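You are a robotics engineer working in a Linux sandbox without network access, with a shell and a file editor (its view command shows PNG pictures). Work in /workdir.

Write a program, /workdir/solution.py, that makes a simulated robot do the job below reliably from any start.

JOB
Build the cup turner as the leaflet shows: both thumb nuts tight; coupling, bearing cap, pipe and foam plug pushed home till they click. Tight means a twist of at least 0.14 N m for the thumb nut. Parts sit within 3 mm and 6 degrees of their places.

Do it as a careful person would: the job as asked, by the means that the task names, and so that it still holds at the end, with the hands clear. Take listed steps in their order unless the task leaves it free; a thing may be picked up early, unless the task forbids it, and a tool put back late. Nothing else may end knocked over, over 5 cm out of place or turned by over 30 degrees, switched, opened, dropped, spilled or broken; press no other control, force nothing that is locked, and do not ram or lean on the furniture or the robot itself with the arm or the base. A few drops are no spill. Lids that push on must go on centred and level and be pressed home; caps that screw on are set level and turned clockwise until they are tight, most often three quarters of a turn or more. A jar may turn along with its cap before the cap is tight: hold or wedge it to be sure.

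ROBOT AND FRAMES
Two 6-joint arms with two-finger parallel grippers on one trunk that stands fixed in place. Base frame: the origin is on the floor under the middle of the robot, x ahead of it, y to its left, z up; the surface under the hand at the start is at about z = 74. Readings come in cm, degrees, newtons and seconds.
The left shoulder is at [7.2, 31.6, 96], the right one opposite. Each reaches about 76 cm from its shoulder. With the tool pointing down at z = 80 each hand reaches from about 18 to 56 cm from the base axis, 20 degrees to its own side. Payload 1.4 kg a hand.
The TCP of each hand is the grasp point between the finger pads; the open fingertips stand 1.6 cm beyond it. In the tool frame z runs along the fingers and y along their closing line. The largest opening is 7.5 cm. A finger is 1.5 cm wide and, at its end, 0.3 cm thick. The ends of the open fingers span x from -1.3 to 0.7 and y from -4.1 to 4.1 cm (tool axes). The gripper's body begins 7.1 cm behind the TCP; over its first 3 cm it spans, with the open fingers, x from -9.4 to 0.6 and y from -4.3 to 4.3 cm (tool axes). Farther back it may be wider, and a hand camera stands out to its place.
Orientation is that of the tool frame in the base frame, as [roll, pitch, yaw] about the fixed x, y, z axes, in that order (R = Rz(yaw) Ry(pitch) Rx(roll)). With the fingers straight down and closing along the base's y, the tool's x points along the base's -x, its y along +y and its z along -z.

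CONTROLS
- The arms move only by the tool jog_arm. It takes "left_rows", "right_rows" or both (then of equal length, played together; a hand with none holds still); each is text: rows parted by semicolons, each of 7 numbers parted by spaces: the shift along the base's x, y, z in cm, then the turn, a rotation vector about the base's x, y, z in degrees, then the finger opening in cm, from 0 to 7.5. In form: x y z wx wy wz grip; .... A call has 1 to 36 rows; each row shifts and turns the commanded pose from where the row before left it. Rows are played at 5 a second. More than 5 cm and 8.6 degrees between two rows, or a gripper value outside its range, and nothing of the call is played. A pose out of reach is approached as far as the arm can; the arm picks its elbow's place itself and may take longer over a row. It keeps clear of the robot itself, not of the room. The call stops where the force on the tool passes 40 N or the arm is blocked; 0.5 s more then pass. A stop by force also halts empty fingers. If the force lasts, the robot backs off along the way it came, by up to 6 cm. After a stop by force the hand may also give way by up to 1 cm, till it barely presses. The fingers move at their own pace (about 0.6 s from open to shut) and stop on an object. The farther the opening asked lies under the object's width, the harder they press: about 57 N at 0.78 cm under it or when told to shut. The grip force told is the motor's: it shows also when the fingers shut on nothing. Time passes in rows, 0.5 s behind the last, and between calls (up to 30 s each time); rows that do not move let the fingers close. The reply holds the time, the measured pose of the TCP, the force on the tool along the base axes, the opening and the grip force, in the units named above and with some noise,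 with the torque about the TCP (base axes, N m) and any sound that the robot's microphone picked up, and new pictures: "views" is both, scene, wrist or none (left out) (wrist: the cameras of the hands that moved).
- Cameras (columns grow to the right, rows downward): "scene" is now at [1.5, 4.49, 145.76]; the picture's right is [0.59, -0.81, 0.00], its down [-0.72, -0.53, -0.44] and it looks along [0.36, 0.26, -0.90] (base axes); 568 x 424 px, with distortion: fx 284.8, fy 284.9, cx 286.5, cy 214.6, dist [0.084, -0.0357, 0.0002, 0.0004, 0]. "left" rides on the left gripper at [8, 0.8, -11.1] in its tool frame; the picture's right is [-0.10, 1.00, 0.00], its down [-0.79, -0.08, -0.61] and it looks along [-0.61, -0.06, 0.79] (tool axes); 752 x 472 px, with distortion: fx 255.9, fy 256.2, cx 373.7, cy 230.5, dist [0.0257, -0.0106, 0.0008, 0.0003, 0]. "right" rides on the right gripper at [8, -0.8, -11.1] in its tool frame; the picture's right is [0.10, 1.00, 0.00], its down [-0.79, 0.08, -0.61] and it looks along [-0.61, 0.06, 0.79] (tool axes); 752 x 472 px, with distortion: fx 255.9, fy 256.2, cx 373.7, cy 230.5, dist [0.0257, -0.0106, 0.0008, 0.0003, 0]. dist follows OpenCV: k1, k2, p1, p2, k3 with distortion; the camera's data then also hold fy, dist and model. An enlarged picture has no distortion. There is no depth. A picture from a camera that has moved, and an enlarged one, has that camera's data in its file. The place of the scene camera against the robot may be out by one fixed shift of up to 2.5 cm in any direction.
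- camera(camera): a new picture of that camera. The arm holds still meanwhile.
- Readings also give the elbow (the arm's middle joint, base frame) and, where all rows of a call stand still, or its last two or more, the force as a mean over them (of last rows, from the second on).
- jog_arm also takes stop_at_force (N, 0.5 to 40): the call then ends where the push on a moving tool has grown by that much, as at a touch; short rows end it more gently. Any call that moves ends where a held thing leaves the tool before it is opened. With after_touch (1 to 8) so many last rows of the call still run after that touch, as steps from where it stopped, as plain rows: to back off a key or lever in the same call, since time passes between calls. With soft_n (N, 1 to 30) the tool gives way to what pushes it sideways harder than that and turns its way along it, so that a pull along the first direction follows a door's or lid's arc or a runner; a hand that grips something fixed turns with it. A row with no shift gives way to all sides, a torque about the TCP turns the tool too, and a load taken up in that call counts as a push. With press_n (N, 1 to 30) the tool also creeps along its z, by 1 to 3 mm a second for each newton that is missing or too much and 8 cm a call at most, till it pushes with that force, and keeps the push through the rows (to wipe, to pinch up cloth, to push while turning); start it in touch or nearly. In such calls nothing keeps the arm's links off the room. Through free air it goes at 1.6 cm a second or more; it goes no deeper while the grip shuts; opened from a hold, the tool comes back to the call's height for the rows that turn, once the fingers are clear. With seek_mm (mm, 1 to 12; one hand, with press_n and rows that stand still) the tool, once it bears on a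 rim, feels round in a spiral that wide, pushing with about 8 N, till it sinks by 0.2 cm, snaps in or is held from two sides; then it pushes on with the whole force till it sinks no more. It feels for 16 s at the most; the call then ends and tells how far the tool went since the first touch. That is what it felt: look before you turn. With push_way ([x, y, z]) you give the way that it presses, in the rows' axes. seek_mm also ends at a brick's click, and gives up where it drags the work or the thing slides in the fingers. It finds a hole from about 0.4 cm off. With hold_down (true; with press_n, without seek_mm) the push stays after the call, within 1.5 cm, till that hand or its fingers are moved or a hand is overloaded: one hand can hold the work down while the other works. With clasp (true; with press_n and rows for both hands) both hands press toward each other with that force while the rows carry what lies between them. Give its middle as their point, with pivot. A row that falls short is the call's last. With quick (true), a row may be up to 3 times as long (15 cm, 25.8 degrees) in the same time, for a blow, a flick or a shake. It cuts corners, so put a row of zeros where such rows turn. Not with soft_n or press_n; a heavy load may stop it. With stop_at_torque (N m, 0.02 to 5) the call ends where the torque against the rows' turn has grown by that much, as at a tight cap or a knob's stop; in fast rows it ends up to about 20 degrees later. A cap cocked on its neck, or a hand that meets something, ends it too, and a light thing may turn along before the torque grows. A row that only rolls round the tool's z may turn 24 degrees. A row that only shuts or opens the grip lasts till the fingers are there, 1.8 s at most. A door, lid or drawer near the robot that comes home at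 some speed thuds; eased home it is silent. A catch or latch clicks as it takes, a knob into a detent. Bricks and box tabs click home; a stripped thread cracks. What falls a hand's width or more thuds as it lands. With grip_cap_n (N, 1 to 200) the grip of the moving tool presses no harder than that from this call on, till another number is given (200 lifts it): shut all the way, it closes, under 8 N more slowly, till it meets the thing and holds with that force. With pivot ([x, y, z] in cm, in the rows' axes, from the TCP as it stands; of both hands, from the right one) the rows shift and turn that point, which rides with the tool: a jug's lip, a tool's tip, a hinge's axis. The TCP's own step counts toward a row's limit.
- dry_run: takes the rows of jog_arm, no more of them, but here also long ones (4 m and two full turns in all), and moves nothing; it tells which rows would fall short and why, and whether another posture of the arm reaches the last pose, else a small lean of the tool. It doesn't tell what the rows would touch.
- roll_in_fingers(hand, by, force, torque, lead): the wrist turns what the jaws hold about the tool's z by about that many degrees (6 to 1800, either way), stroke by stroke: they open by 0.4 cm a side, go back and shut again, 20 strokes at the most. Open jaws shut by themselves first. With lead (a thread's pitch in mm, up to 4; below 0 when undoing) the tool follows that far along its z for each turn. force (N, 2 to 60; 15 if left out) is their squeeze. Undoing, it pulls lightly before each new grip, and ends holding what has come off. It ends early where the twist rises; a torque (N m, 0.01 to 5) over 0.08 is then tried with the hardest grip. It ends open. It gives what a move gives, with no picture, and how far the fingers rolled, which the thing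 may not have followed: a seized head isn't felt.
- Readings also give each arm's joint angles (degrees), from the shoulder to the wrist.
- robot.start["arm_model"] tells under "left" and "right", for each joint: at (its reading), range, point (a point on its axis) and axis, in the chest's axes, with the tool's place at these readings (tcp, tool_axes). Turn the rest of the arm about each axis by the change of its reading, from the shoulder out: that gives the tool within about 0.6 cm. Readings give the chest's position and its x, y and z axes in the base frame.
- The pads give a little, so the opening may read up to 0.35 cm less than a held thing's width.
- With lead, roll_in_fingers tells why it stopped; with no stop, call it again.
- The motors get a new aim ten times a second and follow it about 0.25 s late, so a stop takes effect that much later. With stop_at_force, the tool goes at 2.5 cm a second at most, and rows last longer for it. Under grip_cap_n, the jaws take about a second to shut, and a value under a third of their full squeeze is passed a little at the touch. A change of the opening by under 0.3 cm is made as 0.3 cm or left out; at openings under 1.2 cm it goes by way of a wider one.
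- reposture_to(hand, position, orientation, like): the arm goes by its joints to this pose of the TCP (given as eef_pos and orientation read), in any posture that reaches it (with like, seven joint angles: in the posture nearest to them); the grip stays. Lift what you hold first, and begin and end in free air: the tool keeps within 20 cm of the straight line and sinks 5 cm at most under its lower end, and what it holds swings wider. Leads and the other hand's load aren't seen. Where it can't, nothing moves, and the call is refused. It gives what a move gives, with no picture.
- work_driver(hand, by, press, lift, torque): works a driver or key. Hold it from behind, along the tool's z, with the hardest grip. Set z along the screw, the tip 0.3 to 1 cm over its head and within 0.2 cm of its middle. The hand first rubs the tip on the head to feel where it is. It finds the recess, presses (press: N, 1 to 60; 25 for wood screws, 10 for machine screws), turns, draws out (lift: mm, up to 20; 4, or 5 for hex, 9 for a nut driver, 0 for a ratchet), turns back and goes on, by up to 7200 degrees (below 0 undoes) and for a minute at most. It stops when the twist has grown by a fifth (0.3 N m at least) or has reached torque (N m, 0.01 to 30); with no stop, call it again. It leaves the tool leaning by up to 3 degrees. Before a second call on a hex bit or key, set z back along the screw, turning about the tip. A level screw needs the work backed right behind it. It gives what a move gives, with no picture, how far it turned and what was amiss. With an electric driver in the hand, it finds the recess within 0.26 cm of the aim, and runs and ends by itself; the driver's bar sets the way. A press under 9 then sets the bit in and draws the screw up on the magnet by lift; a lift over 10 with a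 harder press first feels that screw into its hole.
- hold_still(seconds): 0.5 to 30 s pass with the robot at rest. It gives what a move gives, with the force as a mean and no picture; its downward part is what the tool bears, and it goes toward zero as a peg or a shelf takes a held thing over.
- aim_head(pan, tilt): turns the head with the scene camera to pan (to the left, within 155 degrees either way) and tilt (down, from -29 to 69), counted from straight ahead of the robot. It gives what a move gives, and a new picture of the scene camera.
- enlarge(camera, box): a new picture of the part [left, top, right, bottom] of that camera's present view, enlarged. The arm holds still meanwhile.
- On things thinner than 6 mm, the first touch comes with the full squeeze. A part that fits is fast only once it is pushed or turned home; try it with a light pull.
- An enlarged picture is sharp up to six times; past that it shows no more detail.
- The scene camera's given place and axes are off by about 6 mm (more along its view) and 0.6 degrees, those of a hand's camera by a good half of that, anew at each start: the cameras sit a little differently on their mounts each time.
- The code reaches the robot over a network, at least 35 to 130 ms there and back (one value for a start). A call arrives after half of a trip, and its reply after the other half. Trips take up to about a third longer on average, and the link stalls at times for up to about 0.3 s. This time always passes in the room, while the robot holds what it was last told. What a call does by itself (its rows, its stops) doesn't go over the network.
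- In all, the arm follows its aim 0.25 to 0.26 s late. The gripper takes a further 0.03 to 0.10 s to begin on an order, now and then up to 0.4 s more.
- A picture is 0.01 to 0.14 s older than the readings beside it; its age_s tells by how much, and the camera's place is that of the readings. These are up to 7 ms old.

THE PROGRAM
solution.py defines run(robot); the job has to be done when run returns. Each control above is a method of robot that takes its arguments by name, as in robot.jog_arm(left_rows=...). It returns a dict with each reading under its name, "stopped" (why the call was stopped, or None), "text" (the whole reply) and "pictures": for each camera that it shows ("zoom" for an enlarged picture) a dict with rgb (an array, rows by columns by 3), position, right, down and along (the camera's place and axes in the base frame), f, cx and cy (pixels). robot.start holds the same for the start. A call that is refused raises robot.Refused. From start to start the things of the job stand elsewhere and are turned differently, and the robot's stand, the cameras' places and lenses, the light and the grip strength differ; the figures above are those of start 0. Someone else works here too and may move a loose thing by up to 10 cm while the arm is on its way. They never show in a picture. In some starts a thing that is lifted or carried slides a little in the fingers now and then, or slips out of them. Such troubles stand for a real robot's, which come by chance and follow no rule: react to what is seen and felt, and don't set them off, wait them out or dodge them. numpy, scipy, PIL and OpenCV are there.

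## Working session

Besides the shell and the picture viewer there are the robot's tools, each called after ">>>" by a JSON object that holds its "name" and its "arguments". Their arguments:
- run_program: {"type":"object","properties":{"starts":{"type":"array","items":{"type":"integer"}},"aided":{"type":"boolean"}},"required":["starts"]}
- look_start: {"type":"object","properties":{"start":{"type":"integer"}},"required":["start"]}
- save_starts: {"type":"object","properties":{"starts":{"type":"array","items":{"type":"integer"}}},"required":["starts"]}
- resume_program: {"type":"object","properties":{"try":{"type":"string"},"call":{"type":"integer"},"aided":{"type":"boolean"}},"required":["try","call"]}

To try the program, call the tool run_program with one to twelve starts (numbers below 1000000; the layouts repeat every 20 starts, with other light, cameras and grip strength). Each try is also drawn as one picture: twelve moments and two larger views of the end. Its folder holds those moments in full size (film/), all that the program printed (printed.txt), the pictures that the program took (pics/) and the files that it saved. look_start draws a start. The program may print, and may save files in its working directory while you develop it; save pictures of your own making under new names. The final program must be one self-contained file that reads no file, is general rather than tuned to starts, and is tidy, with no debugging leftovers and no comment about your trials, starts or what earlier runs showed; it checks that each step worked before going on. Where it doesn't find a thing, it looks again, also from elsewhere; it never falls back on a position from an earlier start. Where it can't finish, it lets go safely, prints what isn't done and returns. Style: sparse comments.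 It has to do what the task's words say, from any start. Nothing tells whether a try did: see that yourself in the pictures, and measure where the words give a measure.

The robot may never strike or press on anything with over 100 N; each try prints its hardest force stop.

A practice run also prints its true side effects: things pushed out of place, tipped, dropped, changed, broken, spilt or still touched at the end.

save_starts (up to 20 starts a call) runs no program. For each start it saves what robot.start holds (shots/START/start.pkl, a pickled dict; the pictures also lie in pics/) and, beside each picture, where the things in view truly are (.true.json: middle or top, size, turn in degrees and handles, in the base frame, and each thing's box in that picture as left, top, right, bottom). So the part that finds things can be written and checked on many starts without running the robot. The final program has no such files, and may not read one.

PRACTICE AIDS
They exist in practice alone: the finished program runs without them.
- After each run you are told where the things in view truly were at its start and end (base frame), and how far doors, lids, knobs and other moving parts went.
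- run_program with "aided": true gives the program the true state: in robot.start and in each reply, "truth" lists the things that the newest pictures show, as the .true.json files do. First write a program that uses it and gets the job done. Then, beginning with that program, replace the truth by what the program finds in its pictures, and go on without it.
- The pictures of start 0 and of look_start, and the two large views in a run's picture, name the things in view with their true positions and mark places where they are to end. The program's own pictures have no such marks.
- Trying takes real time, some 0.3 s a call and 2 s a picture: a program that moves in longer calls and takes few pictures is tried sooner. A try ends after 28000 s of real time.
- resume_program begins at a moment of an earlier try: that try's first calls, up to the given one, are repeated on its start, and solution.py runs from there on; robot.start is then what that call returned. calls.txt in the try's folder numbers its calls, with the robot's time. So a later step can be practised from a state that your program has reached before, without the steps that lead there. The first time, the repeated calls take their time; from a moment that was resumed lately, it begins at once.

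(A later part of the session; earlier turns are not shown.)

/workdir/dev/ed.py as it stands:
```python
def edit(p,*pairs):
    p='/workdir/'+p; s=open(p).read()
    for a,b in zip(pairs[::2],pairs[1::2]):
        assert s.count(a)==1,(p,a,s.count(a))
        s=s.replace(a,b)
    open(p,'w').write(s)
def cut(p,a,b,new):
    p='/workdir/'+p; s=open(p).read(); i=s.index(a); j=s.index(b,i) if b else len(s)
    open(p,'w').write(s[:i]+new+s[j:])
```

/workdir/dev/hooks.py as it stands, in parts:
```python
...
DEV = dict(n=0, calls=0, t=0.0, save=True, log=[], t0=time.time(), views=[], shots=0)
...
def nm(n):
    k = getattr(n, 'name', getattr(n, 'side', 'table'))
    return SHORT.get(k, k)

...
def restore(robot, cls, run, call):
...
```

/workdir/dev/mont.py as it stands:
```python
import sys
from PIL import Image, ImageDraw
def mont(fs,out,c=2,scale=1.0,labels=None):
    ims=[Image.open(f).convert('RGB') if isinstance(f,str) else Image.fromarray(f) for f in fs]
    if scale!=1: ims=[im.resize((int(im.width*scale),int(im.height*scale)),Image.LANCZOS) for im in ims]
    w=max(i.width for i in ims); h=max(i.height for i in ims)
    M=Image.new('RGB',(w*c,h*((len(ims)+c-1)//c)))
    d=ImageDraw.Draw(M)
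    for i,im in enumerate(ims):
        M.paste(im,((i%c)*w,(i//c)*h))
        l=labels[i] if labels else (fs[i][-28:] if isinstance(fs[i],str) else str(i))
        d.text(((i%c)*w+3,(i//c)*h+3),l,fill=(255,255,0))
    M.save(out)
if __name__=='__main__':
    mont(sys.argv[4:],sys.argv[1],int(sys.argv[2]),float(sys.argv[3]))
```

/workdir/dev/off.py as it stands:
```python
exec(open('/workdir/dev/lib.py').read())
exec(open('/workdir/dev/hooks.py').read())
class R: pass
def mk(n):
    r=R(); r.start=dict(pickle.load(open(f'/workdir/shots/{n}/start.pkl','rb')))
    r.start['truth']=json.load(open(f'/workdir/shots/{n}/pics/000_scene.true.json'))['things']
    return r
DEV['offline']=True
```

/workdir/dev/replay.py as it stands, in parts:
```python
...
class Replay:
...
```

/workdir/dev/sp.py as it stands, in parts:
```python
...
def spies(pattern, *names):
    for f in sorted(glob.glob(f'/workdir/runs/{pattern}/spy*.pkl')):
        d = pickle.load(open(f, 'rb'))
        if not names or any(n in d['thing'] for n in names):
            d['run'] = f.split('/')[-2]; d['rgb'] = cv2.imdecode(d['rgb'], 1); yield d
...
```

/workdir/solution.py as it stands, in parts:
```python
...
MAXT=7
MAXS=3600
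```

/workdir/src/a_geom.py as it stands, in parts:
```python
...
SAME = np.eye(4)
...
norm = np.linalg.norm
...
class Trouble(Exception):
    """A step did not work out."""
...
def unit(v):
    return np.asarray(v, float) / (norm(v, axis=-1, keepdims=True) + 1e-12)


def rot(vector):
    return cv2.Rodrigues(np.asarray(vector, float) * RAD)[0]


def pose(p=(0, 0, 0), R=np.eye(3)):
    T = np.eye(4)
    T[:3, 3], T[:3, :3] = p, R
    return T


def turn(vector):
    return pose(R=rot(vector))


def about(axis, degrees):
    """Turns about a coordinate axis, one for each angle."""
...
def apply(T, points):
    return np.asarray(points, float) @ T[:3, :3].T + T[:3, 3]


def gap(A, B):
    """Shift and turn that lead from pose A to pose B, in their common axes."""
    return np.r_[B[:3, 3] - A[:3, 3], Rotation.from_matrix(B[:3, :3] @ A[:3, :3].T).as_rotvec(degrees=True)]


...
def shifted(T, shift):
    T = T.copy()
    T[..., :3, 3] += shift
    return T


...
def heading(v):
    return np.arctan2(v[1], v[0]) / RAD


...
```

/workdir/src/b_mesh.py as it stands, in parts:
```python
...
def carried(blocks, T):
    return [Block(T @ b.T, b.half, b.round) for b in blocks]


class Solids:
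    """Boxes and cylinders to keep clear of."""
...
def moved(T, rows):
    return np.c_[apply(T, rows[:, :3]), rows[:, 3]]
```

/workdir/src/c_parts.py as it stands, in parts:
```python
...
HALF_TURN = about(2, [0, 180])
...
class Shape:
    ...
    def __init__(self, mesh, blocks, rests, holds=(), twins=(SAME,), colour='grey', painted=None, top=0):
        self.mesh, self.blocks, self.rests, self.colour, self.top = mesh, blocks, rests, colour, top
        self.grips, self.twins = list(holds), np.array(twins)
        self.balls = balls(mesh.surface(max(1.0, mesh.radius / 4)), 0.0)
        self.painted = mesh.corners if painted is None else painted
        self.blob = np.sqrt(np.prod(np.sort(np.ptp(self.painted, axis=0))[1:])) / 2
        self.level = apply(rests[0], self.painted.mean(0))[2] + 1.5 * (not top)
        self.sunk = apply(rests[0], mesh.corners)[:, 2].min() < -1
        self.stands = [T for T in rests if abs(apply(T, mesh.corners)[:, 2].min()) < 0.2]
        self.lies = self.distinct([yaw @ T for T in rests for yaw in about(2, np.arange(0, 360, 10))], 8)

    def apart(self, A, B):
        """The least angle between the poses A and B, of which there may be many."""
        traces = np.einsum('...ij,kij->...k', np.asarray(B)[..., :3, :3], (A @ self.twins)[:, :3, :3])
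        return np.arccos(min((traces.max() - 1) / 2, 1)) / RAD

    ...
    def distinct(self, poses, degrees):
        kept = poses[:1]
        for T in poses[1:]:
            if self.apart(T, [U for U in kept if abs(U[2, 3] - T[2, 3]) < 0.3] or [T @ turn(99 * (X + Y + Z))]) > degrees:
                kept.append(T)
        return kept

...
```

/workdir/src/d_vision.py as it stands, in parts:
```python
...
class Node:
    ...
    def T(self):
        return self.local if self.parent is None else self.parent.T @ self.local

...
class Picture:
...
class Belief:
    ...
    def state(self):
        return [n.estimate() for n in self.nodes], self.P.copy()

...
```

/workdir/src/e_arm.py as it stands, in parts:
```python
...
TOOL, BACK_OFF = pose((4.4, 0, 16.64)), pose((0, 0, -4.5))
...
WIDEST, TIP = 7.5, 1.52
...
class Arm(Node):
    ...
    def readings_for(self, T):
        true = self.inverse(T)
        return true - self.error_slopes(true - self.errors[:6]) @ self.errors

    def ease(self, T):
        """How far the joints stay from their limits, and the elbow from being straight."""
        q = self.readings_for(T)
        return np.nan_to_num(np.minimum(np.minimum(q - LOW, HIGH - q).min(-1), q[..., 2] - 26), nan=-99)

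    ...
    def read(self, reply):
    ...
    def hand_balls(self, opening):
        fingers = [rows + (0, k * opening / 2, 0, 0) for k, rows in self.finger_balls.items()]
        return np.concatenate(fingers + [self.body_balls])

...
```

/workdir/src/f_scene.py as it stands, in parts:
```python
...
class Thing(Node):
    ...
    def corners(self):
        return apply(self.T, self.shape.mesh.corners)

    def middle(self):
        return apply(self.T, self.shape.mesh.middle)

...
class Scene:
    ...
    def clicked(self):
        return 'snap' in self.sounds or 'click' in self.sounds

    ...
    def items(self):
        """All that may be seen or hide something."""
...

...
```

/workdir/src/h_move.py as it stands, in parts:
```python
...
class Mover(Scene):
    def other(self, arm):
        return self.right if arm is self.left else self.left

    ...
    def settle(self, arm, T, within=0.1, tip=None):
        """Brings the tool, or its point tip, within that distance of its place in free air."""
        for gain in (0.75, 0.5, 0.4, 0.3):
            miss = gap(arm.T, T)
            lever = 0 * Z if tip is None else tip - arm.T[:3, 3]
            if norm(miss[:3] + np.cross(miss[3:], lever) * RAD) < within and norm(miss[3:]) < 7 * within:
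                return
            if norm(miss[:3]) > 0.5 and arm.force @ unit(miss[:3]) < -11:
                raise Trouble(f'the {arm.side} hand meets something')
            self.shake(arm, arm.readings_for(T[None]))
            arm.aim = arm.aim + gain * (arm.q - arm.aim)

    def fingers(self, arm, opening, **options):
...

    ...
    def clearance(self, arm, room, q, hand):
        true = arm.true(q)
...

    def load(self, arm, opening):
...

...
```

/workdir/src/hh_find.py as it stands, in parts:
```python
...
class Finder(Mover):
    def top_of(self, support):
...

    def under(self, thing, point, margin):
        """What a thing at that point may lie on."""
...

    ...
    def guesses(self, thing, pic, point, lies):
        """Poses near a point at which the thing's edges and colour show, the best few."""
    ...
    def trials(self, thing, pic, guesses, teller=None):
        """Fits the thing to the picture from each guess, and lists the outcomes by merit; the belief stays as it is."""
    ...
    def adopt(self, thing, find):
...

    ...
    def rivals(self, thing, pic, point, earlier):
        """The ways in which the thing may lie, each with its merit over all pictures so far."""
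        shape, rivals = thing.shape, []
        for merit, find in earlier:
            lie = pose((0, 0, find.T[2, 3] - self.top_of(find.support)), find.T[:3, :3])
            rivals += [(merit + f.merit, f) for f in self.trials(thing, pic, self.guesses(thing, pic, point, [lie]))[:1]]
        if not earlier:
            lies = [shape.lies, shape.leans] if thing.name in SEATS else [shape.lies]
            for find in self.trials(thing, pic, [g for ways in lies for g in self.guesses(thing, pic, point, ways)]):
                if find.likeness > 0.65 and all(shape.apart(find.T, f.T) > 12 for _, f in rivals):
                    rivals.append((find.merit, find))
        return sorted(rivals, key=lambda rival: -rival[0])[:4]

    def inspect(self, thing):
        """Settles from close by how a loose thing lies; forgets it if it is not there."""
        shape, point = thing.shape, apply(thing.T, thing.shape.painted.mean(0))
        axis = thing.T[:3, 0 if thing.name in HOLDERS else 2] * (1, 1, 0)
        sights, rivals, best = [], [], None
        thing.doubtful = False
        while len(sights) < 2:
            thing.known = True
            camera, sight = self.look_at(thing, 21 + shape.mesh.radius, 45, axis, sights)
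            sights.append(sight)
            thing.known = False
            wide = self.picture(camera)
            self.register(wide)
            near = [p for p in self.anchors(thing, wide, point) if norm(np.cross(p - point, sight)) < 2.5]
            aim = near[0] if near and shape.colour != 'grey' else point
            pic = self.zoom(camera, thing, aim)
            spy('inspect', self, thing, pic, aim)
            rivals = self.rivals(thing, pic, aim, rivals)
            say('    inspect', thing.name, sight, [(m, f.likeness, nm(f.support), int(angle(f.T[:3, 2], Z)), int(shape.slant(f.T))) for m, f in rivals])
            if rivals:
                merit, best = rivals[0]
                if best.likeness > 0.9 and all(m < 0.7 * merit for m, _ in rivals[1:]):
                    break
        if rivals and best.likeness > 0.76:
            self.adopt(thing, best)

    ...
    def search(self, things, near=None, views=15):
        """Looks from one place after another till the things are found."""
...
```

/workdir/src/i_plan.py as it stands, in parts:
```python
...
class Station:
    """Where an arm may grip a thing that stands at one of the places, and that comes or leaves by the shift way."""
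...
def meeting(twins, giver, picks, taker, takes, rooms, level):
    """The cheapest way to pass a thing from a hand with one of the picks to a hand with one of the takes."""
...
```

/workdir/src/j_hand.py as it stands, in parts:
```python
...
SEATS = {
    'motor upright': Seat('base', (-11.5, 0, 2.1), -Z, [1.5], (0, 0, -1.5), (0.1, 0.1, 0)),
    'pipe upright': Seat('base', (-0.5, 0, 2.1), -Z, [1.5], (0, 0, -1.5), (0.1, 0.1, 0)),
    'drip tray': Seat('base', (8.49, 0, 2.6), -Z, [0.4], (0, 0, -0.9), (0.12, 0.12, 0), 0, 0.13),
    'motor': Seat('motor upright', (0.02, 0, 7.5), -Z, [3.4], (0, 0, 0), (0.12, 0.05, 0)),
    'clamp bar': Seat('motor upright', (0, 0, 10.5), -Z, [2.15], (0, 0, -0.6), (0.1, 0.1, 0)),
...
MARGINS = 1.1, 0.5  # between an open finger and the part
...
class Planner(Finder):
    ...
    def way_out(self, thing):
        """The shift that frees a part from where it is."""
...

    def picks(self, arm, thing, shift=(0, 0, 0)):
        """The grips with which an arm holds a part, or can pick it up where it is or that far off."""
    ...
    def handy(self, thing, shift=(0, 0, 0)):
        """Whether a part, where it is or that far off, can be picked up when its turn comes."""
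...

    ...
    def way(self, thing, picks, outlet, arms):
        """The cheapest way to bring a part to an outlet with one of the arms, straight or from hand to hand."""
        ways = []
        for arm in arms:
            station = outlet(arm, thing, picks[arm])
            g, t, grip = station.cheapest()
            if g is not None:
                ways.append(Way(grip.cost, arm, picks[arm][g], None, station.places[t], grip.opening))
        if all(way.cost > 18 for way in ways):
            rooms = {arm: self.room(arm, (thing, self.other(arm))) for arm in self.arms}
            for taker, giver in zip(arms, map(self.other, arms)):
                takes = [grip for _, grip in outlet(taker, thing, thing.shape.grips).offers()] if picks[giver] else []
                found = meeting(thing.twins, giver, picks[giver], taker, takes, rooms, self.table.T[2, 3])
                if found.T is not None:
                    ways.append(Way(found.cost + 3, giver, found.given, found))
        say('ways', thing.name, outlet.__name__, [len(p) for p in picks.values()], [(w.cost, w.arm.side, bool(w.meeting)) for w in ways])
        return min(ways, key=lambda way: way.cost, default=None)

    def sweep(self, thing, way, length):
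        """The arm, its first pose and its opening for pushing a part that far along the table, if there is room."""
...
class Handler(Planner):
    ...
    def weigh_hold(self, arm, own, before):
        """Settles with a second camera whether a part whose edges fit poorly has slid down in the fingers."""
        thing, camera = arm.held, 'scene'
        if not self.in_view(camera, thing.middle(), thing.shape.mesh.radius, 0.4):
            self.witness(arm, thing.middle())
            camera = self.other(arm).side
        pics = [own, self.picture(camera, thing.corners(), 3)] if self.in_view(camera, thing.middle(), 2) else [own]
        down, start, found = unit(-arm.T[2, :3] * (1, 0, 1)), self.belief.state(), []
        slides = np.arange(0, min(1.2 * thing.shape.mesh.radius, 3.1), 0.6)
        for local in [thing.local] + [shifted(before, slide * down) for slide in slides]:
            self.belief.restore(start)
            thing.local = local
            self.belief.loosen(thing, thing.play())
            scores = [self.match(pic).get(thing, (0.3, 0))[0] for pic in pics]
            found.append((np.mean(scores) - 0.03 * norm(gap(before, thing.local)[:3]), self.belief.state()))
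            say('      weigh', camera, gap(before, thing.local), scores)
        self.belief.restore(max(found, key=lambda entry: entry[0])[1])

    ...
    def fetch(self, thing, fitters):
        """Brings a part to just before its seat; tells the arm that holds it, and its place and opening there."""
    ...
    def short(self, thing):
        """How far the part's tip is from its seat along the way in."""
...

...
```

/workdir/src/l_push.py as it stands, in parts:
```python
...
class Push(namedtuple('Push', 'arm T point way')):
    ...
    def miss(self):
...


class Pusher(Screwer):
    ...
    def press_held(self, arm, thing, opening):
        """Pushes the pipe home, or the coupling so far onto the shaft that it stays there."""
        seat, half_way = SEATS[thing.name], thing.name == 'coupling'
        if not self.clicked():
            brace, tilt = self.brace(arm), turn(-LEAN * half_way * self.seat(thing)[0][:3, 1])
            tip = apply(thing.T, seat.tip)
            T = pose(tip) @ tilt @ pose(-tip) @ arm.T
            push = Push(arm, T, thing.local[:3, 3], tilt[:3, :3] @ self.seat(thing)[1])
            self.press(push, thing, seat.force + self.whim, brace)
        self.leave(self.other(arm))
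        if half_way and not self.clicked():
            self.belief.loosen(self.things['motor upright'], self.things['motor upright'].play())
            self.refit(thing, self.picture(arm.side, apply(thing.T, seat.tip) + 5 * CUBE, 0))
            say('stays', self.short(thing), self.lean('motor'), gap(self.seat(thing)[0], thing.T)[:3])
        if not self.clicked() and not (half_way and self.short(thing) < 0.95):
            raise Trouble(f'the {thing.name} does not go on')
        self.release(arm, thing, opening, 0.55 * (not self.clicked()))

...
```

```bash
cd /workdir && export OMP_NUM_THREADS=1 && python - <<'E'
import pickle
L=pickle.load(open('runs/058_start79/log.pkl','rb'))
for i in range(356,371):
    n,k,r=L[i]
    if n=='jog_arm': print(i+1,[a for a in k if 'rows' in a], r['t'], 'R',r['right_eef_pos'], r['right_orientation'], r['right_ft_force'], r['right_gripper_width'],'L',r['left_eef_pos'],r['left_ft_force'],r['left_gripper_width'], r['stopped'])
E
grep -n "^\[3[56][0-9] " runs/058_start79/log.txt | grep "pic[0-9]" | cut -c1-200; cat dev/replay.py | head -30 | cut -c1-200
```

```text
358 ['right_rows'] 833.0 R [37.1, -2.83, 90.26] [152.8, 27.8, 157.3] [0.6, -0.5, 0.2] 3.99 L [39.28, -0.82, 88.08] [1.7, -0.3, -1.1] 2.59 None
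360 ['right_rows'] 835.2 R [38.34, -1.72, 87.91] [152.3, 27.5, 157.9] [-3.8, -1.8, 1.8] 3.99 L [39.64, -0.5, 87.89] [2.4, 0.4, -1.3] 2.59 None
362 ['right_rows'] 838.9 R [39.47, -0.87, 87.02] [151.6, 27.1, 159.4] [-5.5, -3.9, 4.4] 3.99 L [40.69, 0.37, 87.12] [4.4, 1.7, -3.9] 2.59 None
363 ['right_rows'] 841.5 R [40.89, 0.12, 86.04] [147.5, 27.8, 159.3] [-4.8, -4.3, 6.1] 3.99 L [42.08, 1.36, 86.53] [6.4, 4.4, -4.9] 2.59 None
364 ['right_rows'] 844.0 R [41.02, 0.23, 85.81] [147.1, 27.8, 158.9] [-7.2, -5.0, 6.0] 3.99 L [42.21, 1.5, 86.34] [6.0, 4.8, -5.9] 2.59 None
365 ['right_rows'] 846.6 R [41.11, 0.31, 85.7] [147.0, 27.8, 158.8] [-6.8, -4.2, 5.6] 3.99 L [42.34, 1.59, 86.23] [7.0, 4.2, -5.2] 2.59 None
366 ['right_rows'] 849.2 R [41.16, 0.29, 85.65] [146.9, 27.9, 158.5] [-5.6, -3.9, 6.9] 3.99 L [42.39, 1.6, 86.21] [5.9, 4.3, -6.5] 2.59 None
367 ['right_rows'] 850.2 R [41.22, 0.58, 85.81] [146.0, 27.8, 158.4] [-7.1, -5.6, 5.5] 2.2 L [42.35, 1.43, 86.34] [5.9, 4.6, -6.5] 2.59 None
368 ['left_rows'] 851.1 R [41.14, 0.52, 85.74] [146.3, 27.7, 158.5] [-6.3, -4.1, 6.3] 2.13 L [42.3, 1.39, 86.36] [4.2, 4.3, -5.7] 3.46 None
369 ['left_rows'] 853.1 R [41.57, -0.02, 85.28] [147.7, 29.0, 157.6] [-0.6, -0.6, 1.4] 2.13 L [41.65, 4.53, 89.3] [3.1, -1.4, -2.3] 3.5 None
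370 ['left_rows'] 860.5 R [41.62, -0.06, 85.25] [147.7, 29.0, 157.5] [-1.3, -1.5, 0.5] 2.13 L [6.71, 50.27, 103.85] [0.3, 0.1, 2.7] 3.5 None
371 ['right_rows'] 865.6 R [39.96, -3.72, 85.81] [-147.9, 54.6, -90.9] [0.5, 0.8, 0.8] 2.13 L [6.7, 50.24, 103.83] [0.2, 1.4, 0.6] 3.5 None
290:[357 825s]   pic67 left x1.0 0.6s base:0.80/15(0.06) leaflet:0.86/76(0.08) B2:0.84/186(0.19) pipe:0.76/67(0.19) foam:0.65/77(0.16) coup:0.68/71(0.07) bush:0.53/78(0.23) L:0.67/114
293:[359 833s]   pic68 right x1.0 1.0s base:0.61/78(0.24) leaflet:0.51/55(0.20) B2:0.81/254(0.14) pipe:0.42/111(0.12) coup:0.61/60(0.10) tray:0.52/118(0.21) R:0.73/131 PU:0.64/95(0.24) MU:0.77/19(0.28
295:[361 835s]   pic69 right x3.6 0.5s leaflet:0.41/135(0.42) B2:0.74/66(0.30) pipe:0.37/48(0.31) R:0.62/261 coup:0.49/209(0.35)
# offline replay of a run's calls: R = Replay(run, first_call)
exec(open('/workdir/dev/off.py').read())
class Replay:
    def __init__(self, run, skip=0, start=None):
        d = glob.glob(f'/workdir/runs/{run}*')[0]
        self.log = pickle.load(open(d + '/log.pkl', 'rb'))
        fs = [f for f in sorted(glob.glob(d + '/pics/*.json'), key=lambda f: int(f.split('/')[-1].split('_')[0])) if 'true' not in f]
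        idx = [i for i, (n, k, r) in enumerate(self.log) if n in ('camera', 'enlarge', 'aim_head')]
        self.files = dict(zip(idx, fs[-len(idx):])); self.i = skip
        self.start = start or [r for n, k, r in self.log[:skip] if 't' in r][-1]
    def __getattr__(self, name):
        def f(**k):
            n, kk, r = self.log[self.i]
            if n != name: raise SystemExit(f'diverged at {self.i}: {n} vs {name}')
            r = dict(r)
            if self.i in self.files:
                fn = self.files[self.i]; d = json.load(open(fn)); d['rgb'] = np.array(Image.open(fn[:-5] + '.png').convert('RGB'))
                r['pictures'] = {fn.split('_')[-1][:-5]: d}
            self.i += 1
            return r
        return f
Replay.Refused = KeyError
def replayed(run, cls=None):
    d = glob.glob(f'/workdir/runs/{run}*')[0]
    r = Replay(run, 0, pickle.load(open(d + '/start.pkl', 'rb')))
    DEV.update(save=False, calls=0, n=0, start=r.start)
    return (cls or Builder)(r)
def checkpoint(*a): pass
class Halt(Exception): pass
def until(s, n, f):
```

```bash
cd /workdir && python dev/mont.py /tmp/m.png 3 0.8 runs/058_start79/v067.jpg runs/058_start79/v068.jpg runs/058_start79/v069.jpg && cat src/i_plan.py | sed -n '/^def meeting/,$p'
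```

```text
def meeting(twins, giver, picks, taker, takes, rooms, level):
    """The cheapest way to pass a thing from a hand with one of the picks to a hand with one of the takes."""
    takes = [grip._replace(T=twin @ grip.T, opening=min(grip.width + 1.3, WIDEST)) for grip in takes for twin in twins]
    best, tried = Meeting(np.inf, None, None, None), 0
    if not picks or not takes:
        return best
    spreads = angle(np.array([grip.T[:3, 2] for grip in picks])[:, None], np.array([grip.T[:3, 2] for grip in takes]))
    costs = np.add.outer([grip.cost for grip in picks], [grip.cost for grip in takes]) + ((spreads - 105) / 60) ** 2
    costs[spreads < 55] = np.inf
    for i, j in zip(*np.unravel_index(np.argsort(costs, axis=None)[:6000], costs.shape)):
        if costs[i, j] + 5 >= best.cost or tried > 40:
            break
        least = hand_gap(giver, picks[i], taker, takes[j])
        if least >= 0.15 and costs[i, j] + 0.6 / least + 4.4 < best.cost:
            tried += 1
            cost, T = venue([(giver, picks[i], rooms[giver]), (taker, takes[j], rooms[taker])], level)
            best = min(best, Meeting(costs[i, j] + 0.6 / least + cost, picks[i], takes[j], T), key=lambda m: m.cost)
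    return best
```

View /tmp/m.png

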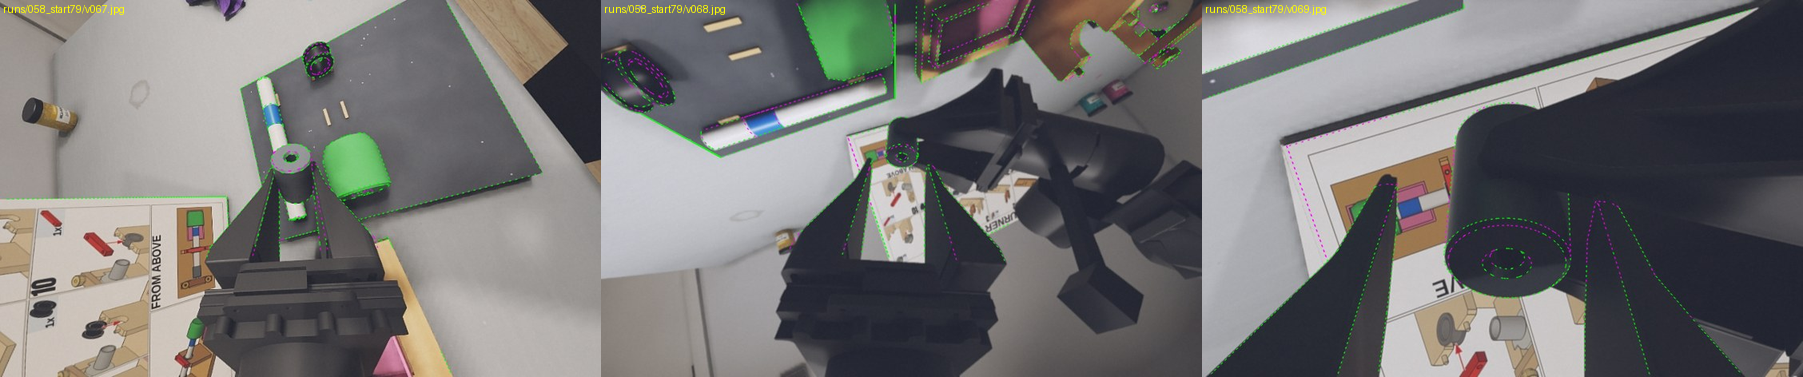

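```bash
cd /workdir && python - <<'E'
exec(open('/workdir/dev/ed.py').read())
edit('src/j_hand.py', '''        """Settles with a second camera whether a part whose edges fit poorly has slid down in the fingers."""''',
 '''        """Settles with a second camera whether a part whose edges fit poorly has slid, or is the other way round."""''',
'''        for local in [thing.local] + [shifted(before, slide * down) for slide in slides]:
''', '''        for local in [thing.local] + [shifted(before, slide * down) for slide in slides] + [*before @ thing.shape.flips]:
''', '''            found.append((np.mean(scores) - 0.03 * norm(gap(before, thing.local)[:3]), self.belief.state()))
''', '''            doubt = 0.03 * norm(gap(before, thing.local)[:3]) + 0.06 * (norm(gap(before, local)[3:]) > 90)
            found.append((np.mean(scores) - doubt, self.belief.state()))
''')
edit('src/c_parts.py', '''    def apart(self, A, B):''', '''        flips = [pose(mesh.middle) @ turn(180 * axis) @ pose(-mesh.middle) for axis in (X, Y, Z)]
        self.flips = np.array(self.distinct([SAME] + flips, 8)).reshape(-1, 4, 4)[1:]

    def apart(self, A, B):''', '''about(2, np.arange(0, 360, 10))], 8)

        flips''', '''about(2, np.arange(0, 360, 10))], 8)
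        flips''')
E
sed -n 30,62p dev/replay.py | cut -c1-200; grep -n "def spy" -A8 dev/hooks.py | cut -c1-200
```

```text
def until(s, n, f):
    """Runs f till picture n is to be registered; returns that picture."""
    reg = Scene.register
    def hook(self, pic):
        if DEV['n'] + 1 == n: raise Halt(pic)
        return reg(self, pic)
    Scene.register = hook
    try: f()
    except Halt as h: return h.args[0]
    finally: Scene.register = reg
def draw(s, pic):
    others = s.items()
    tr = [t for t in (Track(pic, i, others) for i in others if isinstance(i.node, (Thing, Arm)) and i.mesh is not getattr(i.node, 'body', 0)) if t.count]
    for t in tr: t.scan(3)
    return overlay(pic, tr)
141:def spy(kind, s, thing, pic, aim):
142-    if DEV.get('offline'): return
143-    DEV['spied'] = DEV.get('spied', 0) + 1
144-    checkpoint(s, kind)
145-    pickle.dump(dict(ck=DEV['calls'], thing=thing.name, aim=aim, cam=[k for k, v in s.cameras.items() if v is pic.node][0], rgb=cv2.imencode('.png', pic.rgb)[1], f=pic.f, centre=pic.centre, dist=p
146-
147-TN = {'base': 'turner base', 'motor': 'geared motor', 'first nut': 'thumb nut', 'second nut': 'thumb nut', 'coupling': 'shaft coupling', 'bush': 'bearing bush', 'pipe': 'banded pipe', 'foam plug':
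148-def report(s, tr, th):
149-    if not th.known: return f'{nm(th)}:MISSING'
```

```bash
cd /workdir && export OMP_NUM_THREADS=1 OPENBLAS_NUM_THREADS=1 && cat > dev/rp.py <<'E'
# python dev/rp.py RUN CK "code" : offline replay from a checkpoint
exec(open('/workdir/dev/replay.py').read())
run, ck = sys.argv[1], int(sys.argv[2])
s = restore(None, Builder, run, ck); s.robot = Replay(run, ck); s.robot.start = DEV['start']
DEV.update(save=False, MAXT=99); MAXT = 99; MAXS = 9999
exec(sys.argv[3])
E
cat > /tmp/c.py <<'E'
print({k: len(t.shape.flips) for k, t in s.things.items()})
th = s.things['coupling']
import glob
sp = [pickle.load(open(f, 'rb')) for f in sorted(glob.glob('/workdir/runs/058_start79/spy*.pkl'))]
d = [x for x in sp if x['ck'] == 448][0]
print(d.keys())
E
python dev/rp.py 058_start79 448 "exec(open('/tmp/c.py').read())"; cat dev/sp.py | cut -c1-220
```

```text
{'base': 3, 'leaflet': 3, 'first board': 1, 'second board': 1, 'pipe upright': 1, 'motor upright': 1, 'motor': 1, 'pipe': 1, 'foam plug': 1, 'coupling': 1, 'bush': 0, 'drip tray': 1, 'bearing cap': 0, 'clamp bar': 1, 'first nut': 1, 'second nut': 1}
dict_keys(['ck', 'thing', 'aim', 'cam', 'rgb', 'f', 'centre', 'dist'])
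exec(open('/workdir/dev/off.py').read())
def spies(pattern, *names):
    for f in sorted(glob.glob(f'/workdir/runs/{pattern}/spy*.pkl')):
        d = pickle.load(open(f, 'rb'))
        if not names or any(n in d['thing'] for n in names):
            d['run'] = f.split('/')[-2]; d['rgb'] = cv2.imdecode(d['rgb'], 1); yield d
def load(d, cls=None):
    s = restore(None, cls or Finder, d['run'], d['ck'])
    pic = Picture(dict(rgb=d['rgb'], f=d['f'][0], fy=d['f'][1], cx=d['centre'][0] + 0.5, cy=d['centre'][1] + 0.5, dist=d['dist']), s.cameras[d['cam']])
    return s, s.things[d['thing']], pic, d['aim']
```

```bash
cd /workdir && export OMP_NUM_THREADS=1 OPENBLAS_NUM_THREADS=1 && cat > /tmp/c.py <<'E'
exec(open('/workdir/dev/sp.py').read().split('\n', 1)[1])
DEV['offline'] = True
d = [x for x in spies('058_start79') if x['ck'] == 448][0]
th = s.things['coupling']
pic = Picture(dict(rgb=d['rgb'], f=d['f'][0], fy=d['f'][1], cx=d['centre'][0] + 0.5, cy=d['centre'][1] + 0.5, dist=d['dist']), s.cameras[d['cam']])
rv = s.rivals(th, pic, d['aim'], [])
print('fresh', [(round(m), round(f.likeness, 2), f.T[:3, 0].round(2)) for m, f in rv])
wrong = [f for f in s.trials(th, pic, [(rv[0][1].support, rv[0][1].T @ th.shape.flips[0])])][0]
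print('flipped', wrong.merit, wrong.likeness)
s.adopt(th, wrong); s.whim = 1
try: s.fetch(th, s.arms)
except SystemExit as e: print(e)
E
python dev/rp.py 058_start79 448 "exec(open('/tmp/c.py').read())" 2>&1 | grep -v "pic[0-9]" | cut -c1-200 | tail -30
```

```text
fresh [(67, np.float64(0.96), array([ 1.  ,  0.05, -0.03])), (13, np.float64(0.71), array([-0.97, -0.17,  0.16]))]
flipped 40.19058449213213 0.871558003325217
[448 0s] ways coupling target (4 8) ((10.48 left False))
[452 1095s]       refit 0.25 0.48 74 0.00
[452 1095s]       refit 1.30 0.49 73 0.00
[452 1095s]       refit 4 0.50 72 0.00
[454 1097s]       refit 0.10 0.31 278 0.00
[454 1097s]       refit 1.30 0.37 276 0.00
[454 1097s]       refit 4 0.46 278 0.00
[460 1114s] gripped coupling 2.70 2.59 [ 0.14 -0.12 -0.1   0.08 -0.14  0.23]
[461 1115s] lifted [ 1.9 -1.5  1.1] [-0.23  0.08  0.08  0.4   0.59  0.14]
[462 1117s] ways coupling target (1 0) ((6.22 left False))
[464 1124s]       refit 0.25 0.41 82 0.09
[464 1124s]       refit 1.30 0.44 86 0.16
[464 1124s]       refit 4 0.45 83 0.21
[468 1137s]       weigh right [ 0.13 -0.01 -0.04 -0.1   0.49 -0.06] (0.45 0.30)
[468 1137s]       weigh right [ 0.13 -0.   -0.04 -0.01  0.51  0.02] (0.44 0.30)
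[468 1137s]       weigh right [ 0.11 -0.   -0.02 -0.05  0.14 -0.07] (0.45 0.31)
[468 1137s]       weigh right [ 0.1  -0.01  0.01 -0.07  0.43 -0.15] (0.42 0.31)
[468 1137s]       weigh right [0.91 0.   1.55 0.01 0.01 0.02] (0.26 0.11)
[468 1137s]       weigh right [1.2  0.   2.08 0.01 0.01 0.01] (0.23 0.13)
[468 1137s]       weigh right [  0.16  -0.01   0.02 -23.28 173.77 -40.14] (0.62 0.51)
[468 1137s]       refit 0.05 0.69 109 0.00
[468 1137s] hold [  0.16  -0.01   0.01 -23.24 173.75 -40.08] 0.00
[468 1137s] ways coupling target (1 0) ()
[468 1137s] ways coupling outlet (1 0) ()
[468 1137s] ways coupling outlet (1 0) ((34.84 left True))
diverged at 469: camera vs jog_arm
```

```bash
cd /workdir && python3 - <<'E'
import glob,re
F=[];S=[]
for f in sorted(glob.glob('runs/05[678]_start*/log.txt')):
    step=None; last=None
    for l in open(f):
        m=re.search(r'CHECKPOINT (.*)',l)
        if m and m[1]!='inspect': step=m[1]
        if step=='coupling':
            m=re.search(r'\] fed (\S+)',l)
            if m: last=float(m[1])
            m=re.search(r'\] stays (\S+)',l)
            if m: S.append(float(m[1])); F.append(last)
print(sorted(F)); print(sorted(S))
E
sed -n '/^class Station/,/^def /p' src/i_plan.py; sed -n '/^def grips/,/^class/p' src/c_parts.py
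```

```text
[-0.8, 0.11, 0.15, 0.16, 0.18, 0.2, 0.21, 0.21, 0.22, 0.22, 0.22, 0.23, 0.25, 0.26, 0.27, 0.29, 0.29, 0.29, 0.29, 0.29, 0.32, 0.33, 0.39, 0.45, 0.7, 0.71]
[-0.42, 0.41, 0.47, 0.49, 0.5, 0.5, 0.5, 0.51, 0.51, 0.52, 0.53, 0.53, 0.54, 0.56, 0.57, 0.57, 0.6, 0.6, 0.61, 0.61, 0.62, 0.65, 0.67, 0.68, 0.79, 5.01]
class Station:
    """Where an arm may grip a thing that stands at one of the places, and that comes or leaves by the shift way."""

    def __init__(self, arm, grips, places, way, room, margins, push=None, spare=0.05):
        self.arm, self.grips, self.places, self.room = arm, grips, places, room
        self.way, self.margins, self.spare = way, margins, spare
        self.poses = self.places @ np.array([grip.T for grip in self.grips]).reshape(-1, 1, 4, 4)
        self.rough = np.full(self.poses.shape[:2], np.inf)
        down = self.poses[..., 2, 2] < 0.3
        poses = self.poses[down]
        ease = np.min([arm.ease(P) for P in (poses, shifted(poses, way), poses @ BACK_OFF)], 0)
        cost = (angle(poses[:, :3, 2], -Z) / 35) ** 2 + 14 / np.maximum(ease, 1)
        if push is not None:
            cost += np.abs(arm.give(arm.readings_for(poses), poses[:, :3, 3], push)).max(1) / 4
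        self.rough[down] = np.where(ease > 3.5, cost, np.inf)

    def check(self, g, t):
        """The added cost of a tight place, and the opening that fits there."""
        arm, P = self.arm, self.poses[g, t]
        poses = np.array([P, P @ pose((0, 0, -1.5)), P @ BACK_OFF, shifted(P, self.way / 2), shifted(P, self.way)])
        if self.room.clearance(moved(P, arm.hand_balls(self.grips[g].width)), 1.5) < self.spare:
            return np.inf, None
        for k, margin in enumerate(self.margins):
            opening = min(self.grips[g].width + 2 * margin, WIDEST)
            hand, least = arm.hand_balls(opening), np.inf
            for T in poses:
                least = min(least, self.room.clearance(moved(T, hand), 1.5))
                if least < 0.1:
                    break
            else:
                least = min(least, self.room.clearance(arm.link_balls(arm.inverse(P)), 2.5) - 1,
                            *(TRUNK.clearance(moved(T, hand)) for T in arm.forward(arm.readings_for(poses[::2]))))
            if least >= 0.1:
                return 0.45 / (least + 0.1) + 0.8 * k, opening
        return np.inf, None

    def serve(self, g):
        """The best place for one grip, and the grip with its cost and opening there."""
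        place, grip = None, self.grips[g]._replace(cost=np.inf)
        for t in np.argsort(self.rough[g])[:12]:
            cost = self.grips[g].cost + self.rough[g, t]
            if cost + 0.3 >= grip.cost:
                break
            extra, opening = self.check(g, t)
            if cost + extra < grip.cost:
                place, grip = t, grip._replace(cost=cost + extra, opening=opening)
        return place, grip

    def offers(self):
        return [(place, grip) for place, grip in map(self.serve, range(len(self.grips))) if place is not None]

    def cheapest(self):
        """The number of the cheapest grip with its place and its data there, if any grip serves."""
        found = None, None, Grip(None, None, np.inf)
        bounds = [grip.cost + rough.min(initial=np.inf) + 0.3 for grip, rough in zip(self.grips, self.rough)]
        for g in np.argsort(bounds):
            if bounds[g] >= found[2].cost:
                break
            found = min(found, (g, *self.serve(g)), key=lambda entry: entry[2].cost)
        return found


Meeting = namedtuple('Meeting', 'cost given taken T')
SPINS = np.array([pose(R=R) for R in Rotation.random(3000, random_state=0).as_matrix()])
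VENUES = np.array(list(itertools.product((32, 39, 46), (-10, 0, 10, 20), (13, 18, 24))))


def hand_gap(giver, given, taker, taken):
def grips(point, closing, width, depths=(0.5,), cost=0.0):
    """Tool poses all round a closing line; depths tell how far beyond the TCP that line lies."""
    start = pose(point, between(Y, closing))
    return [Grip(start @ T @ flip @ pose((0, 0, -depth)), width, cost + 0.6 * k)
            for T in about(1, np.arange(0, 360, 15)) for flip in HALF_TURN for k, depth in enumerate(depths)]


def rest(up, height):
    return pose((0, 0, height), between(up, Z))


class Shape:
```

```bash
cd /workdir && export OMP_NUM_THREADS=1 OPENBLAS_NUM_THREADS=1 && python - <<'E'
exec(open('/workdir/dev/ed.py').read())
cut('src/hh_find.py', '''        shape, rivals = thing.shape, []
        for merit, find in earlier:''', '''    def inspect(self, thing):''', '''        shape, found, rivals = thing.shape, [], []
        for merit, find in earlier:
            lie = pose((0, 0, find.T[2, 3] - self.top_of(find.support)), find.T[:3, :3])
            finds = self.trials(thing, pic, self.guesses(thing, pic, point, [lie]))
            found += [(merit + f.merit, f) for f in finds[:1]]
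        credit = min((merit for merit, _ in earlier), default=0) / 2
        lies = [shape.lies, shape.leans] if thing.name in SEATS else [shape.lies]
        finds = self.trials(thing, pic, [guess for ways in lies for guess in self.guesses(thing, pic, point, ways)])
        found += [(credit + f.merit, f) for f in finds if f.likeness > 0.65]
        for merit, find in sorted(found, key=lambda rival: -rival[0]):
            if all(shape.apart(find.T, f.T) > 12 for _, f in rivals):
                rivals.append((merit, find))
        return rivals[:4]

''')
edit('src/l_push.py', '''        if not self.clicked():
            brace, tilt =''', '''        if half_way and self.short(thing) < -0.3 and not self.clicked():  # only its wide bore goes on so far
            thing.local = thing.local @ thing.shape.flips[0]
            raise Trouble('the coupling is the wrong way round')
        if not self.clicked():
            brace, tilt =''')
edit('src/h_move.py', '''            if norm(miss[:3]) > 0.5 and arm.force @ unit(miss[:3]) < -11:
''', '''            if norm(miss[:3]) > 0.5 and arm.force @ unit(miss[:3]) < -11 or norm(miss[:3]) > 1 and gain < 0.75:
''')
edit('src/i_plan.py', 'def meeting(twins, giver, picks, taker, takes, rooms, level):', 'def meeting(twins, giver, picks, taker, takes, rooms, level, spare):',
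 'if least >= 0.15 and', 'if least >= spare and')
edit('src/j_hand.py', '''                found = meeting(thing.twins, giver, picks[giver], taker, takes, rooms, self.table.T[2, 3])
''', '''                spare = 0.15 + 0.15 * (self.whim % 3)
                found = meeting(thing.twins, giver, picks[giver], taker, takes, rooms, self.table.T[2, 3], spare)
''')
E
sed -n '/def inspect/,/def outlooks/p' src/hh_find.py | head -5; grep -n "def cut" -A6 dev/ed.py
cat > /tmp/c.py <<'E'
exec(open('/workdir/dev/sp.py').read().split('\n', 1)[1])
DEV['offline'] = True
d = [x for x in spies('058_start79') if x['ck'] == 525][0]
th = s.things['coupling']
pic = Picture(dict(rgb=d['rgb'], f=d['f'][0], fy=d['f'][1], cx=d['centre'][0] + 0.5, cy=d['centre'][1] + 0.5, dist=d['dist']), s.cameras[d['cam']])
rv = s.rivals(th, pic, d['aim'], [])
s.adopt(th, rv[0][1]); print(th.local.round(2), nm(th.parent), s.base.T[:3].round(2))
for arm in s.arms:
    room = s.room(arm, (th, s.other(arm)))
    st = Station(arm, th.shape.grips, th.T @ th.twins, s.way_out(th), room, MARGINS)
    ok = np.argwhere(np.isfinite(st.rough)); print(arm.side, len(ok))
    res = []
    for g, t in ok:
        P = st.poses[g, t]; hand = arm.hand_balls(3.7)
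        res.append(([round(room.clearance(moved(T, hand), 1.5), 2) for T in (P, P @ BACK_OFF, shifted(P, 2 * Z), shifted(P, 4 * Z))], round(st.rough[g, t], 1), P[:3, 2].round(2), g, t))
    res.sort(key=lambda r: -min(r[0][:2]))
    for r in res[:5]: print(r)
    print('all four', max(min(r[0]) for r in res))
E
python dev/rp.py 058_start79 525 "exec(open('/tmp/c.py').read())" 2>&1 | grep -v "pic[0-9]" | cut -c1-200 | tail -30
```

```text
    def inspect(self, thing):
        """Settles from close by how a loose thing lies; forgets it if it is not there."""
        shape, point = thing.shape, apply(thing.T, thing.shape.painted.mean(0))
        axis = thing.T[:3, 0 if thing.name in HOLDERS else 2] * (1, 1, 0)
        sights, rivals, best = [], [], None
7:def cut(p,a,b,new):
8-    p='/workdir/'+p; s=open(p).read(); i=s.index(a); j=s.index(b,i) if b else len(s)
9-    open(p,'w').write(s[:i]+new+s[j:])
[[ 0.   -1.   -0.01 -7.47]
 [ 0.01  0.01 -1.    0.42]
 [ 1.    0.    0.01  3.97]
 [ 0.    0.    0.    1.  ]] base [[ 0.04  1.    0.03 39.99]
 [-1.    0.04  0.   22.91]
 [-0.   -0.03  1.   73.26]]
left 444
([np.float64(-0.6), np.float64(0.94), np.float64(-0.41), np.float64(0.72)], np.float64(1.6), array([-0.04,  0.5 , -0.86]), np.int64(65), np.int64(6))
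([np.float64(-0.6), np.float64(0.94), np.float64(-0.41), np.float64(0.72)], np.float64(1.6), array([-0.04,  0.5 , -0.86]), np.int64(83), np.int64(18))
([np.float64(-0.64), np.float64(1.07), np.float64(-0.2), np.float64(1.0)], np.float64(0.3), array([-0.03,  0.  , -1.  ]), np.int64(72), np.int64(19))
([np.float64(-0.64), np.float64(1.1), np.float64(-0.07), np.float64(1.03)], np.float64(0.3), array([-0.03,  0.  , -1.  ]), np.int64(73), np.int64(19))
([np.float64(-0.64), np.float64(1.07), np.float64(-0.2), np.float64(1.0)], np.float64(0.3), array([-0.03,  0.  , -1.  ]), np.int64(74), np.int64(7))
all four -0.6
right 76
([np.float64(-1.26), np.float64(-0.62), np.float64(-1.26), np.float64(-0.7)], np.float64(4.6), array([ 0.72,  0.45, -0.52]), np.int64(56), np.int64(2))
([np.float64(-1.26), np.float64(-0.62), np.float64(-1.26), np.float64(-0.7)], np.float64(4.6), array([ 0.72,  0.45, -0.52]), np.int64(90), np.int64(14))
([np.float64(-1.27), np.float64(-0.73), np.float64(-1.27), np.float64(-0.51)], np.float64(3.4), array([ 0.58,  0.63, -0.52]), np.int64(57), np.int64(3))
([np.float64(-1.27), np.float64(-0.73), np.float64(-1.27), np.float64(-0.51)], np.float64(3.4), array([ 0.58,  0.63, -0.52]), np.int64(91), np.int64(15))
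([np.float64(-1.37), np.float64(-0.52), np.float64(-1.28), np.float64(-0.53)], np.float64(4.3), array([ 0.72,  0.45, -0.52]), np.int64(57), np.int64(2))
all four -1.26
```

```bash
cd /workdir && export OMP_NUM_THREADS=1 OPENBLAS_NUM_THREADS=1 && head -7 /tmp/c.py > /tmp/c0.py && cat /tmp/c0.py > /tmp/c.py && cat >> /tmp/c.py <<'E'
s.adopt(th, rv[0][1])
print('table', s.table.T[2, 3], 'top', s.top_of(s.base), 'low', th.corners()[:, 2].min(), 'base under', apply(s.base.T, (-7.5, 0, 2.1)))
thing = th; self = s
support, axis = thing.parent, thing.T[:3, 2]
clutter, body = Solids(self.clutter((thing, support))), moved(thing.T, thing.shape.balls)
least = min(clutter.clearance(body) - 0.15, 0.3); print('least', least)
for a in (90, 270, 60, 120):
    way = rot((heading(support.T[:3, 0]) + a) * Z) @ X
    for length in (3, 4):
        goal = thing.middle() + length * way
        print(a, length, way.round(1), [nm(u) for u in self.under(thing, goal, 1.5)], [round(clutter.clearance(moved(pose(k * way), body)), 1) for k in range(1, length + 1)], self.handy(thing, length * way), bool(self.sweep(thing, way, length)))
    own, floor = Solids(carried(thing.shape.blocks, thing.T)), self.top_of(thing.parent) + 0.35
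    rooms = {arm: self.room(arm, (thing, self.other(arm))) for arm in self.arms}
    shifts = np.array([k * (length + 0.7) * way + h * Z for k in np.linspace(0, 1, 5) for h in (0, 4)])
    if a in (90, 270):
      for lean in (-60, -45, -30, 30, 45, 60):
        for flip in HALF_TURN:
            arm = s.left
            R = rot(heading(way) * Z) @ rot((180 + lean) * Y)
            hand, T = arm.hand_balls(0), pose(thing.middle(), R) @ flip @ pose(-TIP * Z)
            T[2, 3] += floor - moved(T, hand[hand[:, 2] > 0])[:, 2].min()
            while own.clearance(moved(T, hand)) < 0.6: T = shifted(T, -0.2 * way)
            poses = shifted(np.tile(T, (len(shifts), 1, 1)), shifts)
            e = arm.ease(poses).min()
            if e > 4: print('   ', lean, round(e), np.round([self.clearance(arm, rooms[arm], q, hand) for q in arm.readings_for(poses)], 1))
E
python dev/rp.py 058_start79 525 "exec(open('/tmp/c.py').read())" 2>&1 | grep -v "pic[0-9]" | cut -c1-200 | tail -40
```

```text
[[ 0.   -1.   -0.01 -7.47]
 [ 0.01  0.01 -1.    0.42]
 [ 1.    0.    0.01  3.97]
 [ 0.    0.    0.    1.  ]] base [[ 0.04  1.    0.03 39.99]
 [-1.    0.04  0.   22.91]
 [-0.   -0.03  1.   73.26]]
table 73.27198694071059 top 75.36232254232296 low 75.38188314090613 base under [39.78 30.41 75.36]
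least 0.3
90 3 [1. 0. 0.] ['base'] [np.float64(1.8), np.float64(1.8), np.float64(1.8)] False False
90 4 [1. 0. 0.] ['base'] [np.float64(1.8), np.float64(1.8), np.float64(1.8), np.float64(1.8)] False False
    -45 6 [-1.1  0.1 -1.4 -0.7 -1.4 -0.9 -1.4 -1.1 -1.7 -1.2]
    -30 19 [-1.4 -0.2 -1.4 -0.8 -1.4 -1.1 -1.5 -1.  -1.7 -0.9]
    30 22 [-1.4 -1.4 -1.4 -1.7 -1.4 -1.7 -2.  -1.7 -2.4 -1.7]
    45 9 [-2.6 -1.4 -2.  -1.4 -2.6 -1.4 -2.7 -1.7 -2.6 -1.7]
    60 7 [-3.4 -1.3 -3.4 -1.7 -3.4 -2.6 -3.3 -2.8 -3.3 -2.6]
270 3 [-1. -0.  0.] ['base'] [np.float64(1.8), np.float64(1.8), np.float64(1.8)] False False
270 4 [-1. -0.  0.] ['base'] [np.float64(1.8), np.float64(1.8), np.float64(1.8), np.float64(1.8)] False False
    30 27 [-1.7 -0.6 -1.7 -0.6 -1.7 -0.8 -1.7 -0.9 -1.4 -1.1]
    45 16 [-1.7 -1.  -1.7 -1.1 -1.7 -1.1 -1.7 -1.1 -1.5 -1.1]
    60 12 [-3.  -1.4 -2.2 -1.6 -1.8 -1.7 -1.8 -1.7 -1.7 -1.5]
60 3 [ 0.9 -0.5  0. ] ['base'] [np.float64(2.3), np.float64(2.8), 3.0] False False
60 4 [ 0.9 -0.5  0. ] ['base'] [np.float64(2.3), np.float64(2.8), 3.0, 3.0] False False
120 3 [0.8 0.5 0. ] ['base'] [np.float64(1.3), np.float64(0.8), np.float64(0.3)] False False
120 4 [0.8 0.5 0. ] ['base'] [np.float64(1.3), np.float64(0.8), np.float64(0.3), np.float64(-0.2)] False False
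```

```bash
cd /workdir && export OMP_NUM_THREADS=1 OPENBLAS_NUM_THREADS=1 && cat /tmp/c0.py > /tmp/c.py && cat >> /tmp/c.py <<'E'
thing = th; self = s; support = s.base
own, floor = Solids(carried(thing.shape.blocks, thing.T)), self.top_of(thing.parent) + 0.35
rooms = {arm: self.room(arm, (thing, self.other(arm))) for arm in self.arms}
res = []
for a in (90, 270, 45, 315, 0):
  way = rot((heading(support.T[:3, 0]) + a) * Z) @ X
  shifts = np.array([k * 3.7 * way for k in np.linspace(0, 1, 3)])
  best = []
  for yaw, side, lean, up in itertools.product(range(0, 360, 30), (0, -15, 15, -30, 30), (0, -15, 15, -30, 30, -45, 45), (0, 1.2)):
    arm = s.left
    R = rot((heading(way) + yaw) * Z) @ rot(side * X) @ rot((180 + lean) * Y)
    hand, T = arm.hand_balls(0), pose(thing.middle(), R) @ pose(-TIP * Z)
    T[2, 3] += up + floor - moved(T, hand[hand[:, 2] > 0])[:, 2].min()
    while own.clearance(moved(T, hand)) < 0.6: T = shifted(T, -0.4 * way)
    poses = shifted(np.tile(T, (len(shifts), 1, 1)), shifts)
    if arm.ease(poses).min() > 4:
        best.append((round(float(min(rooms[arm].clearance(moved(P, hand)) for P in poses)), 2), yaw, side, lean, up))
  print(a, sorted(best)[::-1][:4])
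for n in ('motor', 'motor upright', 'clamp bar'): print(n, [(b[0][:3, 3].round(1).tolist(), np.round(b[1], 1).tolist()) for b in s.things[n].shape.blocks])
E
python dev/rp.py 058_start79 525 "exec(open('/tmp/c.py').read())" 2>&1 | grep -v "pic[0-9]" | cut -c1-300 | tail -8
```

```text
90 [(-0.7, 90, 0, -30, 1.2), (-0.73, 0, 15, -45, 1.2), (-0.79, 0, 15, 0, 1.2), (-0.8, 330, 15, -15, 1.2)]
270 [(-0.67, 270, 0, -30, 1.2), (-0.74, 180, 15, -45, 1.2), (-0.75, 180, 15, -30, 1.2), (-0.76, 180, 15, 15, 1.2)]
45 [(-0.86, 300, 30, 0, 1.2), (-0.92, 300, 15, 0, 1.2), (-0.97, 300, 30, 0, 0), (-1.0, 120, -30, -45, 1.2)]
315 [(-0.85, 60, -30, 0, 1.2), (-0.86, 210, 30, -30, 1.2), (-0.88, 90, -15, 15, 1.2), (-0.9, 60, -15, 0, 1.2)]
0 [(-0.99, 180, 15, -45, 1.2), (-1.07, 0, -30, 0, 1.2), (-1.08, 150, -30, -45, 1.2), (-1.08, 0, 30, 0, 1.2)]
motor [([-0.0, 0.0, 0.0], [2.5, 2.5, 1.2]), ([-1.1, 0.0, 0.0], [2.7, 2.7, 0.1]), ([1.9, 0.0, 0.0], [0.4, 0.4, 0.9]), ([1.1, 2.9, 0.0], [0.1, 0.4, 0.6]), ([1.1, -2.9, 0.0], [0.1, 0.4, 0.6])]
motor upright [([0.0, 0.0, -0.8], [0.9, 2.5, 0.8]), ([0.0, 0.0, 2.5], [0.9, 5.0, 2.5]), ([0.0, -3.8, 4.9], [0.9, 1.2, 4.9]), ([0.0, -3.7, 11.0], [0.3, 0.3, 1.1]), ([0.0, 3.8, 4.9], [0.9, 1.2, 4.9]), ([0.0, 3.7, 11.0], [0.3, 0.3, 1.1])]
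clamp bar [([0.0, 0.0, 0.0], [0.9, 5.0, 0.6])]
```

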